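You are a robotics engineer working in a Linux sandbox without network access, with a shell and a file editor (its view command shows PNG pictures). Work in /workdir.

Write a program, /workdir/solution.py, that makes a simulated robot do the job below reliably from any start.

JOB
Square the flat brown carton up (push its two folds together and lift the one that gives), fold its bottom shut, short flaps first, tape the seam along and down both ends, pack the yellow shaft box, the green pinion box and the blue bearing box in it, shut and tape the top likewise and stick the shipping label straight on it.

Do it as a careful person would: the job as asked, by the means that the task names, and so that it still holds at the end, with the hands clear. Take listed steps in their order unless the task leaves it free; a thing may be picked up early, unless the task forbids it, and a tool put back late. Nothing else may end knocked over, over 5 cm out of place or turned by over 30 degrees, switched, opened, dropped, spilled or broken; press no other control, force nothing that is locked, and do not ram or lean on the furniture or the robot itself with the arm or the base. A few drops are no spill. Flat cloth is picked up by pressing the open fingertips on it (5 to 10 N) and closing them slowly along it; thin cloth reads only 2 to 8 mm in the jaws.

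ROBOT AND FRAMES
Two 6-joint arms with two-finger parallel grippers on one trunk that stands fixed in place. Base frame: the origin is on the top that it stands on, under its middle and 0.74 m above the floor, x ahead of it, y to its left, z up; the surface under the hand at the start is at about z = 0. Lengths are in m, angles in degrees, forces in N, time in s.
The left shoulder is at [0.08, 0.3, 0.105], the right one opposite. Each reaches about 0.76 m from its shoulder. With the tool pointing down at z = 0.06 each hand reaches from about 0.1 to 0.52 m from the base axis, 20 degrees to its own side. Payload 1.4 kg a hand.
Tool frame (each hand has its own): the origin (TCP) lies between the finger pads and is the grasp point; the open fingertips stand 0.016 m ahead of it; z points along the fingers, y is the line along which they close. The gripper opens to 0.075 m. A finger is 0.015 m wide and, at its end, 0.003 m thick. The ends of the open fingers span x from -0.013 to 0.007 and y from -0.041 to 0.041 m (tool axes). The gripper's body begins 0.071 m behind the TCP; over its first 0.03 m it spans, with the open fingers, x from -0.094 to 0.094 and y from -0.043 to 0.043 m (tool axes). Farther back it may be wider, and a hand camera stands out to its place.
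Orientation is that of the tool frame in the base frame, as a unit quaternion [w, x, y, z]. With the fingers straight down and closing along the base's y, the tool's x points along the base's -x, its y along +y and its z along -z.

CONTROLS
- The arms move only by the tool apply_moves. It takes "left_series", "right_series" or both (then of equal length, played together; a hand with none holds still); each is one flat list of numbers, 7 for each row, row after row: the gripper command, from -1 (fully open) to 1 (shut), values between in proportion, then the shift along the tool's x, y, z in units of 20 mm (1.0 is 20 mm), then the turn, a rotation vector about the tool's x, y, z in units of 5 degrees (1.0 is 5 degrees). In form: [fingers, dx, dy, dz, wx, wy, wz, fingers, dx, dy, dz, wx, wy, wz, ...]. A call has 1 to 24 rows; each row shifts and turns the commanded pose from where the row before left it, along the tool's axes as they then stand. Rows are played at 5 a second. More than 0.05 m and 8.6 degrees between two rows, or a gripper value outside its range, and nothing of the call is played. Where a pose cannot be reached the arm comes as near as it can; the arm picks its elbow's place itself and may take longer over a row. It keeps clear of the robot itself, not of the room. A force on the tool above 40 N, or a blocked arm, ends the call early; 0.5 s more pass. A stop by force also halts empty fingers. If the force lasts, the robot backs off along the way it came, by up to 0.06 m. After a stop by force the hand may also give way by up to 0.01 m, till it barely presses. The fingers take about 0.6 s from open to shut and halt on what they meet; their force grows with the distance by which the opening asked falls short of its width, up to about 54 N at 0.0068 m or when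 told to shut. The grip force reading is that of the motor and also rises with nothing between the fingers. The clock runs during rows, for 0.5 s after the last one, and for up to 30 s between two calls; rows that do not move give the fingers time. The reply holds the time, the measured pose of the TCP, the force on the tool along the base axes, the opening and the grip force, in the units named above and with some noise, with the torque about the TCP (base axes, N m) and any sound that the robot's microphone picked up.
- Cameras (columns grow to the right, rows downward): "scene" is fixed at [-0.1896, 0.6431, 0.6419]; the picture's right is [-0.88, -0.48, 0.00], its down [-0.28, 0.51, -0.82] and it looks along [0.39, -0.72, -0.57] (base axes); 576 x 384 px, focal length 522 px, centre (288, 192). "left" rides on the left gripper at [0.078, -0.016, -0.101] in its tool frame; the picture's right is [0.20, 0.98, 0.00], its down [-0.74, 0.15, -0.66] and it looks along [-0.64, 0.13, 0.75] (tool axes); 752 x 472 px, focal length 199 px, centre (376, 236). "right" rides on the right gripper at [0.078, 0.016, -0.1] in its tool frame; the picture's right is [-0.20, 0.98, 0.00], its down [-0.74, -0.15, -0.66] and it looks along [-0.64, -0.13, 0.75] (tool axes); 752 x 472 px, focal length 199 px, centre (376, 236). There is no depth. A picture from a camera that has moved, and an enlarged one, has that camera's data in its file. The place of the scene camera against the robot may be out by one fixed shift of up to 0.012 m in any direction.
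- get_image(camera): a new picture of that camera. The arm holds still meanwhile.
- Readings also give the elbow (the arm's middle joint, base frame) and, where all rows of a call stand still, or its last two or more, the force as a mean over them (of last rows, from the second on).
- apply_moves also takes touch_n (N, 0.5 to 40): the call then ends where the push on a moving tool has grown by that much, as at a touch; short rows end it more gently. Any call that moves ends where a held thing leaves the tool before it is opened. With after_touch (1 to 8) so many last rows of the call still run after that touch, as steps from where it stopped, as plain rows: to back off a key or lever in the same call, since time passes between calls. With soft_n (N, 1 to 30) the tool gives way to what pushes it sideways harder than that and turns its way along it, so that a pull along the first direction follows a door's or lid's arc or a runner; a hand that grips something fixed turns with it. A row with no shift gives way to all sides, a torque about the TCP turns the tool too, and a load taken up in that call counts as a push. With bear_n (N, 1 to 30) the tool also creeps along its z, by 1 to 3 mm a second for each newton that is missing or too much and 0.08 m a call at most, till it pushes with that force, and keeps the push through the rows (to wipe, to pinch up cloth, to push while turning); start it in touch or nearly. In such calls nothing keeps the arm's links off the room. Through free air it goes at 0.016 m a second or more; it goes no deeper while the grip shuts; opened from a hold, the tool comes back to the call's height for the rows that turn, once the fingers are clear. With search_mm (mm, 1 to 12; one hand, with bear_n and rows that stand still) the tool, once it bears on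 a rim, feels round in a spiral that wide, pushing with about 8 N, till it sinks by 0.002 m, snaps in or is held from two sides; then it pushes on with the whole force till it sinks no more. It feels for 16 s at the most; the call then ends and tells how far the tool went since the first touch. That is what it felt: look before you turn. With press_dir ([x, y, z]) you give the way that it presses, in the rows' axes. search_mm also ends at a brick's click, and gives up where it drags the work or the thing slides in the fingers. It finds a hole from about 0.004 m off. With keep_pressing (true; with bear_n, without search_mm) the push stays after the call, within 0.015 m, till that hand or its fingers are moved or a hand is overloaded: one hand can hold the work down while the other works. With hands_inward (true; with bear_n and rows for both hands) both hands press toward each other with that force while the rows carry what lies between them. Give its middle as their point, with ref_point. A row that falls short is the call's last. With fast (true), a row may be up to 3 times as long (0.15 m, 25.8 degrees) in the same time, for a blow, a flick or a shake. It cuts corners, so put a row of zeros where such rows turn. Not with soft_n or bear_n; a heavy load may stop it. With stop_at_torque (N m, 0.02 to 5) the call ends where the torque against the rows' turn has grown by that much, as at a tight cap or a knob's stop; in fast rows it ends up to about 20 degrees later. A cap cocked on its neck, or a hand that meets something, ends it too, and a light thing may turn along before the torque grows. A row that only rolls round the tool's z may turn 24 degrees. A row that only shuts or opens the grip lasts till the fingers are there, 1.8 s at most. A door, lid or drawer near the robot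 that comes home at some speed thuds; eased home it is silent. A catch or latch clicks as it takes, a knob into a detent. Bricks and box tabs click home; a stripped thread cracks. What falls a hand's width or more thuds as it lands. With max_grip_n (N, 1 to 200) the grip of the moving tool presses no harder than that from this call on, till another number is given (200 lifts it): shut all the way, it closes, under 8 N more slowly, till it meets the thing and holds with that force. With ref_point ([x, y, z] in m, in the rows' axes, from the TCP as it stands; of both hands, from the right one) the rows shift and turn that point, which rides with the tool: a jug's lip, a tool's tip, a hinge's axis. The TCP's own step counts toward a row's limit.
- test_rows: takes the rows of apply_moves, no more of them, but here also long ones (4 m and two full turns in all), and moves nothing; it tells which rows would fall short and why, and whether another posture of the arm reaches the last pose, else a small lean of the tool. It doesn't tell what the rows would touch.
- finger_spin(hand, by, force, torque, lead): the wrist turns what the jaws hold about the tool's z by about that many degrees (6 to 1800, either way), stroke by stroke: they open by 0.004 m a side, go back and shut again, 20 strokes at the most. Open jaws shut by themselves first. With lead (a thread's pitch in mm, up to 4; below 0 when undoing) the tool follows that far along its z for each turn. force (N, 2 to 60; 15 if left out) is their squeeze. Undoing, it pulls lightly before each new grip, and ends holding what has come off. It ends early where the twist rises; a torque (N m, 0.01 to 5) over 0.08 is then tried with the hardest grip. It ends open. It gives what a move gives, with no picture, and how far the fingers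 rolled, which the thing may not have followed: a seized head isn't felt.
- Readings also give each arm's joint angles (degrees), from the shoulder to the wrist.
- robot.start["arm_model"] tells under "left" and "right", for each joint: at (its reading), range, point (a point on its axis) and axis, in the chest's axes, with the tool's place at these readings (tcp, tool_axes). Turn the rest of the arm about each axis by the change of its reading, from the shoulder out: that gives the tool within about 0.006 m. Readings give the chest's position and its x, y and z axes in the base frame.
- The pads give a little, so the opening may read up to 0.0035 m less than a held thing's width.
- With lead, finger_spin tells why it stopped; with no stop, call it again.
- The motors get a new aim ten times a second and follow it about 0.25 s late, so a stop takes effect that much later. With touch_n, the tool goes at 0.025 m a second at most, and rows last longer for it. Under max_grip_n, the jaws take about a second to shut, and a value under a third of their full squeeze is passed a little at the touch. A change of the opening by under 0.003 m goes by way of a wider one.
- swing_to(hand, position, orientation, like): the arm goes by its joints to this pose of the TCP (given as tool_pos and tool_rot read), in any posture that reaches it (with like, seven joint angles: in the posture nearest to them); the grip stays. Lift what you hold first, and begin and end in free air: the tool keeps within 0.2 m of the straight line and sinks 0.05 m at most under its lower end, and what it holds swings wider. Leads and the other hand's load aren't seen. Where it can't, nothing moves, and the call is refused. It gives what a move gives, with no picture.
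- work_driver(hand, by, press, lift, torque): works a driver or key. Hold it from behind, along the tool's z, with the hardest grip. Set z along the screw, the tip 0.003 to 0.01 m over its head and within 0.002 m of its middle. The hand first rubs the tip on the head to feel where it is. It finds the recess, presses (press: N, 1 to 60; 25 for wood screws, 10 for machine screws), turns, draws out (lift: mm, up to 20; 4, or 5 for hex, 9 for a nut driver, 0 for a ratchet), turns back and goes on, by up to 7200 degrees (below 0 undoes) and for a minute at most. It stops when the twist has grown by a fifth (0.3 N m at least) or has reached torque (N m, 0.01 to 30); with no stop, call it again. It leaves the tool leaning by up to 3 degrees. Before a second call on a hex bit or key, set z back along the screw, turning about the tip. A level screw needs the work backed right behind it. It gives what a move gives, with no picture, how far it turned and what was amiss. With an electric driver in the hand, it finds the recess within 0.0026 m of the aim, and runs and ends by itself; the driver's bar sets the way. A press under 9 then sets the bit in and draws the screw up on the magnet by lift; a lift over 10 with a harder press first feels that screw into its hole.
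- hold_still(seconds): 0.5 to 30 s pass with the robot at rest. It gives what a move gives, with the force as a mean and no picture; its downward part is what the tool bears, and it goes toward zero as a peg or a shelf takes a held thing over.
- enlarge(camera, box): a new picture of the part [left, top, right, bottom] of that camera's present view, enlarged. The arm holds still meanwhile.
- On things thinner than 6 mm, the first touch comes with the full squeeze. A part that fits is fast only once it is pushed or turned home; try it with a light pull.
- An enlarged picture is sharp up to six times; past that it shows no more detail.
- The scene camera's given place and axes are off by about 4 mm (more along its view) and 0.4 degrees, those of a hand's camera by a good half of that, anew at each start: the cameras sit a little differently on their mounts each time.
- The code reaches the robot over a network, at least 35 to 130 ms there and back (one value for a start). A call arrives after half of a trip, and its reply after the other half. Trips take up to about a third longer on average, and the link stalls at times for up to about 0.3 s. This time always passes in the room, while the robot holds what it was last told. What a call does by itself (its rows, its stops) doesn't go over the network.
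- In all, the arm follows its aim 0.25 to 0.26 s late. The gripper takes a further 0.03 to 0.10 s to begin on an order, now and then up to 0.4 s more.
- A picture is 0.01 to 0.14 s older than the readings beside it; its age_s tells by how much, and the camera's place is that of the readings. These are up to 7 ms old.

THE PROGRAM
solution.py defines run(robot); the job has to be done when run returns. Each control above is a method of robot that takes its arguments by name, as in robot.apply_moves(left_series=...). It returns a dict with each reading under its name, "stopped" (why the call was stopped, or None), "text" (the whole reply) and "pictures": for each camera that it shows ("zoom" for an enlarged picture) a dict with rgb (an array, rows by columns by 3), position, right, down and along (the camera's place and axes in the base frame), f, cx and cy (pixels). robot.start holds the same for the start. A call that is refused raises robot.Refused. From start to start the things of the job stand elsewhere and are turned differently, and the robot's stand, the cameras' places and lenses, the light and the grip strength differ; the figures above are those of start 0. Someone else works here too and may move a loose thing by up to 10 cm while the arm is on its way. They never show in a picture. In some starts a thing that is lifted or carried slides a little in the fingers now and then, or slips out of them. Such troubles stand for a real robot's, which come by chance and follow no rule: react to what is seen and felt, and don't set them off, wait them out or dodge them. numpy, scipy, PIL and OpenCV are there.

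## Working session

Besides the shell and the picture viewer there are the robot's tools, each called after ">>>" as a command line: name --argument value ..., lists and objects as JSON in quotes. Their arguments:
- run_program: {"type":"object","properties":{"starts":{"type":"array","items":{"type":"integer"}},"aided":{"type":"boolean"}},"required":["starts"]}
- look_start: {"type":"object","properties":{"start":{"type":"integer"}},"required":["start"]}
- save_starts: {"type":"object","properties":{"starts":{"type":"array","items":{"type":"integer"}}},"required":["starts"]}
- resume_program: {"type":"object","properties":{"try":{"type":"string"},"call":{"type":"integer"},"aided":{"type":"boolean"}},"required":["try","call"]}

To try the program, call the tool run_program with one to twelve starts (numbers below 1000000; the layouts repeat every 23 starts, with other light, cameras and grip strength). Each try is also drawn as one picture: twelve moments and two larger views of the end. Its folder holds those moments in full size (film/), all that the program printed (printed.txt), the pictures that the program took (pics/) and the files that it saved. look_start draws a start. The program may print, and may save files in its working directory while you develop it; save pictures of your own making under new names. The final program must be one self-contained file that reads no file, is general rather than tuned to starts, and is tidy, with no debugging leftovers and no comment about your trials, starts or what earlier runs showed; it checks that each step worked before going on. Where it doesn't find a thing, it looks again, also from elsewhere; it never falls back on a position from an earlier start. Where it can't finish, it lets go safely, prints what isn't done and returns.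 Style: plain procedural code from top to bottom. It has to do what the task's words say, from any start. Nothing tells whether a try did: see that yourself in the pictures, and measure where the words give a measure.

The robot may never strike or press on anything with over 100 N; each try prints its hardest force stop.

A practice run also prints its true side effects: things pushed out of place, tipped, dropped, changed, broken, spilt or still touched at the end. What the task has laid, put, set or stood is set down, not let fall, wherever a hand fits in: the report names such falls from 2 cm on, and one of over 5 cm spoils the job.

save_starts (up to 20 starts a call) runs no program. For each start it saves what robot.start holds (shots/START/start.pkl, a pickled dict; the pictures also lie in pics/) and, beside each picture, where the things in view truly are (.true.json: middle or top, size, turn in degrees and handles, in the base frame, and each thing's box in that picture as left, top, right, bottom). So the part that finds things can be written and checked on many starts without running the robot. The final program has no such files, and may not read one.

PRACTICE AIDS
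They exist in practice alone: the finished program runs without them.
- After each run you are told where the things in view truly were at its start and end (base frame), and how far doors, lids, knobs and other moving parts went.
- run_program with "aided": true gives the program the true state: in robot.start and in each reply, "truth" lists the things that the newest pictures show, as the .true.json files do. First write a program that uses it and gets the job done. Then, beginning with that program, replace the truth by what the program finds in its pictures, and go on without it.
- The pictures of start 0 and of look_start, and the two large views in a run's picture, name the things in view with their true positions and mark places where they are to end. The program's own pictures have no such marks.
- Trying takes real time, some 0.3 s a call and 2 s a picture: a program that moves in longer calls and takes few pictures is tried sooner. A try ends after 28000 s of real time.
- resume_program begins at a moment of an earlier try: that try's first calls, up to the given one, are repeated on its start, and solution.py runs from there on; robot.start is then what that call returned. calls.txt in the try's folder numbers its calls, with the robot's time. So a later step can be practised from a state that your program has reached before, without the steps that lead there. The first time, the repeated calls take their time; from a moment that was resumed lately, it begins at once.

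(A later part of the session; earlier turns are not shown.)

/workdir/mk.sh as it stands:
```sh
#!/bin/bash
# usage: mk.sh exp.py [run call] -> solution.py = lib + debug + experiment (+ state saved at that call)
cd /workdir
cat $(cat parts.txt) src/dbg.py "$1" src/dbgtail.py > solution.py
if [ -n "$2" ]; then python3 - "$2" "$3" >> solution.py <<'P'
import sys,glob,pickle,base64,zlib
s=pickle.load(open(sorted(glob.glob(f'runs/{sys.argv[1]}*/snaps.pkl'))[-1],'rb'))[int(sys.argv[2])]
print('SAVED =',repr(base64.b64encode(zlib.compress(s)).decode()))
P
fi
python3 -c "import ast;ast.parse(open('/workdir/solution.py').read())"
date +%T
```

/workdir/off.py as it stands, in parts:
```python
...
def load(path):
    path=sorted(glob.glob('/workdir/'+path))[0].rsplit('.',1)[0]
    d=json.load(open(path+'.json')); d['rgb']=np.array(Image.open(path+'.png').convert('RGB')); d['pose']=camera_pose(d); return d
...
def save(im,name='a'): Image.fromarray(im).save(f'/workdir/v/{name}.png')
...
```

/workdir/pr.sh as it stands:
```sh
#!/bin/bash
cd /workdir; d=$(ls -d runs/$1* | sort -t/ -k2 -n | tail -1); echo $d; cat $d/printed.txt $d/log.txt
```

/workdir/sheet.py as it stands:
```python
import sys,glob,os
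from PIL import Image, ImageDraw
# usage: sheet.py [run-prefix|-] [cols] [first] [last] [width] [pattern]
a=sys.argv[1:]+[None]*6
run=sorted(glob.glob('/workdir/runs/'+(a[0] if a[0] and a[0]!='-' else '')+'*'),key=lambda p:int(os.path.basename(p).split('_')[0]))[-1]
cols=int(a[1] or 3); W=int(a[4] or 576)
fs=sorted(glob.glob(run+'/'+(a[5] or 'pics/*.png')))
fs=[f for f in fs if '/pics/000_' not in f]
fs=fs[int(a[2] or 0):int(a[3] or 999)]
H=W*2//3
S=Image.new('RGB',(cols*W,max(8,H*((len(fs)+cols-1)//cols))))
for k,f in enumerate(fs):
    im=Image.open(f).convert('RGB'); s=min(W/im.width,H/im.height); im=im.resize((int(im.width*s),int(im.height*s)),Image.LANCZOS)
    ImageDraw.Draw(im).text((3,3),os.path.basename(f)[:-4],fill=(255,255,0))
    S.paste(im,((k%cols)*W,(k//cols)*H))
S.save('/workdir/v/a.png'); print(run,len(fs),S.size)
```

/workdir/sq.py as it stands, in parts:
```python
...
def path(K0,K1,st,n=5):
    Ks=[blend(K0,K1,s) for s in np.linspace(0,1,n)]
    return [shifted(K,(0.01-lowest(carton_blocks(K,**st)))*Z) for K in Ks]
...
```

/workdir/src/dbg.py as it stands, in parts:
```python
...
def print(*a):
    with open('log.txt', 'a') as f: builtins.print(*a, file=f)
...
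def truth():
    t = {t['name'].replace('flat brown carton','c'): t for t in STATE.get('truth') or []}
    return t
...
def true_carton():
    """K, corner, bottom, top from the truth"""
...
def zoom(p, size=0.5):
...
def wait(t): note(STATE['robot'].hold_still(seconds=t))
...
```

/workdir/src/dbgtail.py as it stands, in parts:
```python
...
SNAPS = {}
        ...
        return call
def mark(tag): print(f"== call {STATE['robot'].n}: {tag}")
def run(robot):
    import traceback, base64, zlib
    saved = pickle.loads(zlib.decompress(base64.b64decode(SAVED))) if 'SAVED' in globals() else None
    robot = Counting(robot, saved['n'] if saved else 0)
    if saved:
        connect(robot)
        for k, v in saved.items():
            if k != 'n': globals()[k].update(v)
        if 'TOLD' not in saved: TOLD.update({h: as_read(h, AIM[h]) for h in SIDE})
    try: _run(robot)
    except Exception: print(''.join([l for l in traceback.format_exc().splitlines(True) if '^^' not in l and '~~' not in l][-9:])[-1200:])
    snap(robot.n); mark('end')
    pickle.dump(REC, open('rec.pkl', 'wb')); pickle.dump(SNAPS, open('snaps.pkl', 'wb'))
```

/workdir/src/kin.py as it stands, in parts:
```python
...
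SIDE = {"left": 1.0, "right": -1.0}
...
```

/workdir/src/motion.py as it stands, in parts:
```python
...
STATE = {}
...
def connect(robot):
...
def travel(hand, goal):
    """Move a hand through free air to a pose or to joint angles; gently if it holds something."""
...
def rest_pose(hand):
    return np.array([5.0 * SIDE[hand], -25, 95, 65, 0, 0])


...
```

```bash
cd /workdir && ./pr.sh | cut -c1-200; python3 sheet.py - 3 1 99 480 'pics/*zoom.png'
```

```text
runs/057_start5
   TEXT 560 2.15 times; it has an f, cx and cy of its own
[567s/39] above: l[0.251 -0.057 0.183] e[5 2 -2] 0d F[-1 -3 1]
      (array([ 19., -44.,  54.]), 1, 37, [0.13, 0.187]) 
[569s/44] 0.055: l[0.251 -0.056 0.161] e[4 3 1] 0d F[0 -1 1]
      (array([ 20., -43.,  33.]), 1, 37, [0.109, 0.166]) 
[570s/47] 0.043: l[0.247 -0.057 0.15 ] e[5 4 2] 0d F[-1 -1 0]
      (array([ 19., -42.,  25.]), 1, 31, [0.105, 0.155]) 
[571s/50] 0.028: l[0.242 -0.06 0.134] e[6 4 1] 0d F[1 0 1]
      (array([ 17., -42.,  17.]), 1, 20, [0.105, 0.139]) 
[572s/53] 0.01: l[0.238 -0.063 0.115] e[6 3 0] 0d F[1 0 0]
      (array([ 14., -43.,   7.]), 1, 0, [0.105, 0.12]) 
== call 310: laid
   option right 6 cost 0.07 margin 34 room 0.027
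[577s/64] pressed: l[0.238 -0.063 0.115] e[6 3 0] 0d F[1 -1 0] r[0.278 -0.043 0.109] e[12 17 27] 7d F[0 0 9]
      (array([ 14., -43.,   7.]), 1, 0, [0.105, 0.12]) 
== call 313: pressed
[578s/68] open: l[0.238 -0.063 0.114] e[6 3 -1] 0d F[1 1 0]
      (array([ 13., -43.,   5.]), 1, 0, [0.105, 0.115]) 
[580s/72] back 0.01: l[0.228 -0.067 0.119] e[5 3 -1] 0d F[0 2 0]
      (array([ 13., -44.,  -0.]), 1, 0, [0.105, 0.105]) 
[581s/75] back 0.02: l[0.219 -0.072 0.121] e[5 3 -2] 0d F[2 3 0]
      (array([ 13., -44.,  -0.]), 1, 0, [0.105, 0.105]) 
[582s/79] back 0.04: l[0.2 -0.08 0.126] e[3 3 -3] 1d F[2 2 0]
      (array([ 13., -44.,  -0.]), 1, 0, [0.105, 0.105]) 
[584s/84] free: l[0.2 -0.081 0.127] e[3 3 -2] 0d F[1 2 0]
      (array([ 13., -43.,  -0.]), 1, 0, [0.105, 0.105]) 
[587s/88] end: l[0.2 -0.081 0.127] e[3 3 -2] 0d F[1 2 0]
      (array([ 13., -43.,  -0.]), 1, 0, [0.105, 0.105]) 
== call 324: end
/workdir/runs/057_start5 8 (1440, 960)
```

View /workdir/v/a.png

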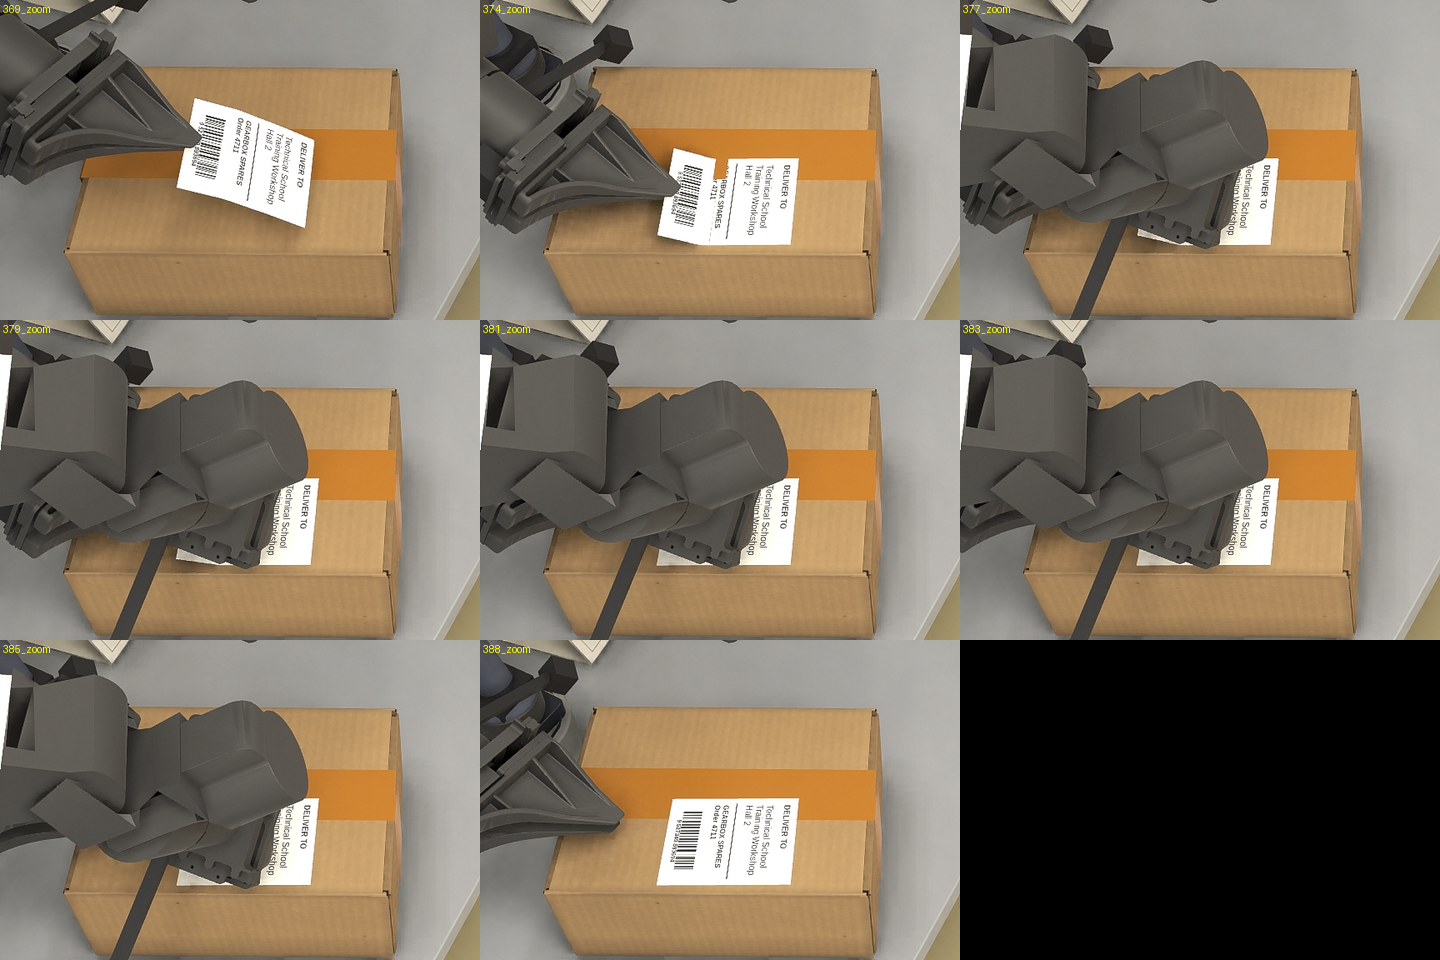

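```bash
cd /workdir
python3 - <<'E'
from PIL import Image, ImageDraw
ss=[0,1,2,3,4,6,8,12,13,17,19,22]
S=Image.new('RGB',(4*400,3*267))
for k,s in enumerate(ss):
    im=Image.open(f'/workdir/shots/{s}/pics/000_scene.png').convert('RGB').resize((400,267),Image.LANCZOS); ImageDraw.Draw(im).text((3,3),str(s),fill=(255,0,0)); S.paste(im,(k%4*400,k//4*267))
S.save('/workdir/v/a.png')
E
ls runs | tr '\n' ' '; cat cal.py | head -50; ls runs/035*/pics | head -40
```

```text
003_start1 004_start1 005_start1 006_start10 007_start19 008_start19 009_start19 010_start19 011_start19 012_start19 013_start19 014_start19 015_start19 016_start1 016_start10 016_start19 016_start5 017_start19 018_start19 019_start19 020_start1 020_start19 020_start5 021_start1 021_start5 022_start5 023_start19 024_start5 025_start5 026_start5 027_start5 028_start5 029_start5 030_start5 031_start5 032_start5 033_start5 034_start5 035_start28 035_start5 036_start11 036_start12 036_start14 036_start5 036_start7 037_start5 038_start5 039_start5 040_start5 041_start5 042_start5 043_start5 044_start5 045_start5 046_start5 047_start5 048_start5 049_start5 050_start5 051_start5 052_start5 053_start5 054_start5 055_start5 056_start5 057_start5 exec(open('/workdir/off.py').read())
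def axes_of(hand,q):
    T,(shoulder, elbow, wrist, centre) = forward(hand, q); across = heading(q[0] + 90)
    return T,np.array([Z, across, across, across, unit(np.cross(centre - wrist, across)), -T[:3, 2]]), np.array([arm_base(hand), shoulder, elbow, wrist, centre, centre])
def fit(D,verbose=True):
    A=[];b=[]
    for h,q,T,Aim,t,F,M in D:
        q=inverse(h,T)[0]; _,ax,pt=axes_of(h,q); p=np.array(t['centre'])
        J=np.cross(ax,p-pt).T
        masses=[((pt[1]+pt[2])/2,1.0,1),((pt[2]+pt[3])/2,0.9,2),(pt[4],0.8,3),(at(T,(-0.04,0,-0.11)),0.8,5)]
        tau=np.array([sum(m*9.81*np.cross(ax[j],c-pt[j])@-Z for c,m,last in masses if j<=last) for j in range(6)])
        A.append(np.hstack([T[:3,:3],np.eye(3),J[:,:5],(J*tau)[:,1:]])); b.append(p-T[:3,3])
    A=np.vstack(A); b=np.concatenate(b)
    for name,cols in (('tool',range(3)),('+base',range(6)),('+offs',[0,1,2,6,7,8,9,10]),('+base+offs',range(11)),('offs+grav',[0,1,2,*range(6,16)]),('all',range(16))):
        c=list(cols); x=np.zeros(16); x[c]=np.linalg.lstsq(A[:,c],b,rcond=None)[0]
        print(f'{name:11s} rms {np.std(A@x-b)*1000:.1f}',(x[:3]*1000).round(1),(x[3:6]*1000).round(1),np.degrees(x[6:11]).round(1),np.degrees(x[11:]).round(2))
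for f in sys.argv[1:]:
    D=pickle.load(open(f+'/cal.pkl','rb'))
    for h in SIDE:
        d=[r for r in D if r[0]==h]
        if len(d)>10: print(f,h,len(d)); fit(d)
runs/035_start28/pics:
000_left.json
000_left.png
000_right.json
000_right.png
000_scene.json
000_scene.png
003_right.json
003_right.png
075_left.json
075_left.png
077_left.json
077_left.png
079_left.json
079_left.png

runs/035_start5/pics:
000_left.json
000_left.png
000_right.json
000_right.png
000_scene.json
000_scene.png
003_right.json
003_right.png
077_left.json
077_left.png
```

View /workdir/v/a.png

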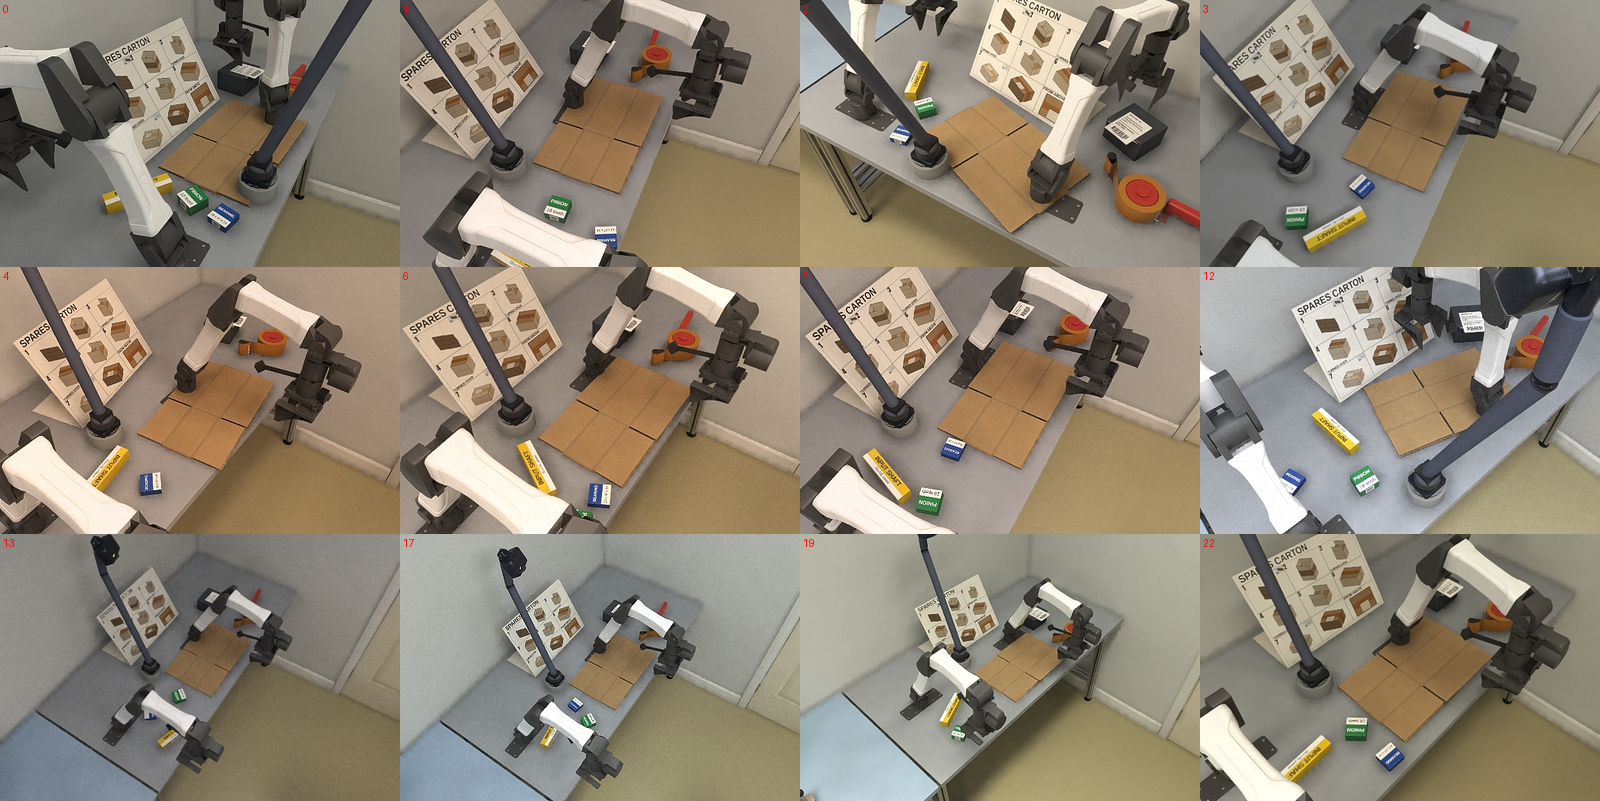

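```bash
cd /workdir && df -h . | tail -1 && cat ed.py && cat >> src/dbg.py <<'E'
PICS = []
_take = take
def take(camera, box=None):
    p = _take(camera, box); r = STATE['reply']
    c = true_carton() if STATE.get('truth') else {}
    PICS.append(dict({k: v for k, v in p.items() if np.size(v) < 50}, n=getattr(STATE['robot'], 'n', 0), tag=STATE.get('tag'), box=box, truth=truth(), carton=pickle.loads(pickle.dumps(c)),
                     reply={k: v for k, v in r.items() if k not in ('pictures', 'truth', 'text')}))
    return p
E
python3 - <<'E'
import re
s=open('/workdir/src/dbgtail.py').read()
s=s.replace("pickle.dump(SNAPS, open('snaps.pkl', 'wb'))","pickle.dump(SNAPS, open('snaps.pkl', 'wb')); pickle.dump(PICS, open('pics.pkl', 'wb'))")
s=s.replace("def mark(tag): print(","def mark(tag): STATE['tag'] = tag; print(")
open('/workdir/src/dbgtail.py','w').write(s)
E
cat >> off.py <<'E'
def pics(run, rgb=True):
    d=sorted(glob.glob(f'/workdir/runs/{run}'))[-1]; P=pickle.load(open(d+'/pics.pkl','rb'))
    fs=sorted(glob.glob(d+'/pics/*.png'),key=lambda f:int(os.path.basename(f).split('_')[0]))[-len(P):]
    for p,f in zip(P,fs):
        j=json.load(open(f[:-3]+'json')); assert np.allclose(j['position'],p['position'],atol=1e-3) and abs(j['f']-p['f'])<1,(f,p['n'])
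        p['file']=f
        if rgb: p['rgb']=np.array(Image.open(f).convert('RGB'))
    return P
def mosaic(ims,cols,W,name='a'):
    H=W*2//3; S=Image.new('RGB',(cols*W,H*((len(ims)+cols-1)//cols)))
    for k,im in enumerate(ims):
        im=Image.fromarray(im); s=min(W/im.width,H/im.height); S.paste(im.resize((int(im.width*s),int(im.height*s)),Image.LANCZOS),(k%cols*W,k//cols*H))
    S.save(f'/workdir/v/{name}.png')
E
cat > exp/e30.py <<'E'
def run(robot):
    connect(robot)
    for h,s in SIDE.items():
        mark('cal')
        for q in ((10,-20,85,85,0,0),(-35,-20,85,85,0,0),(-35,-20,80,60,0,0),(-20,-20,80,65,0,-80),(25,-20,80,65,0,-80),(10,-20,85,80,40,0),(10,-20,85,80,-40,0),(25,-20,80,65,0,80),(65,-20,80,65,0,80),(55,-20,85,85,0,0)):
            travel(h,np.array(q)*(s,1,1,1,s,s)); wait(0.5); take(h)
    mark('scene'); take('scene')
    for p in ((0.2,0.0,0),(0.2,0.45,0),(0.2,-0.4,0)): zoom(np.array(p),0.9)
    for h in SIDE: travel(h,rest_pose(h))
    take('scene')
E
./mk.sh exp/e30.py;  python3 dry.py 5  | tail -20
```

```text
/dev/vda        252G  1.9G   80G   3% /
def sub(f,a,b,n=1):
    s=open(f).read(); assert a in s,(f,a); open(f,'w').write(s.replace(a,b) if n==0 else s.replace(a,b,n))
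def cut(f,a,b,new=''):
    """replace from the start of a up to the start of b (or the end)"""
    s=open(f).read(); i=s.index(a); j=s.index(b,i+1) if b else len(s); open(f,'w').write(s[:i]+new+s[j:])
02:49:26
== call 0: cal
== call 30: cal
== call 60: scene
== call 67: end
5 clock 48 calls 42 cpu 0
```

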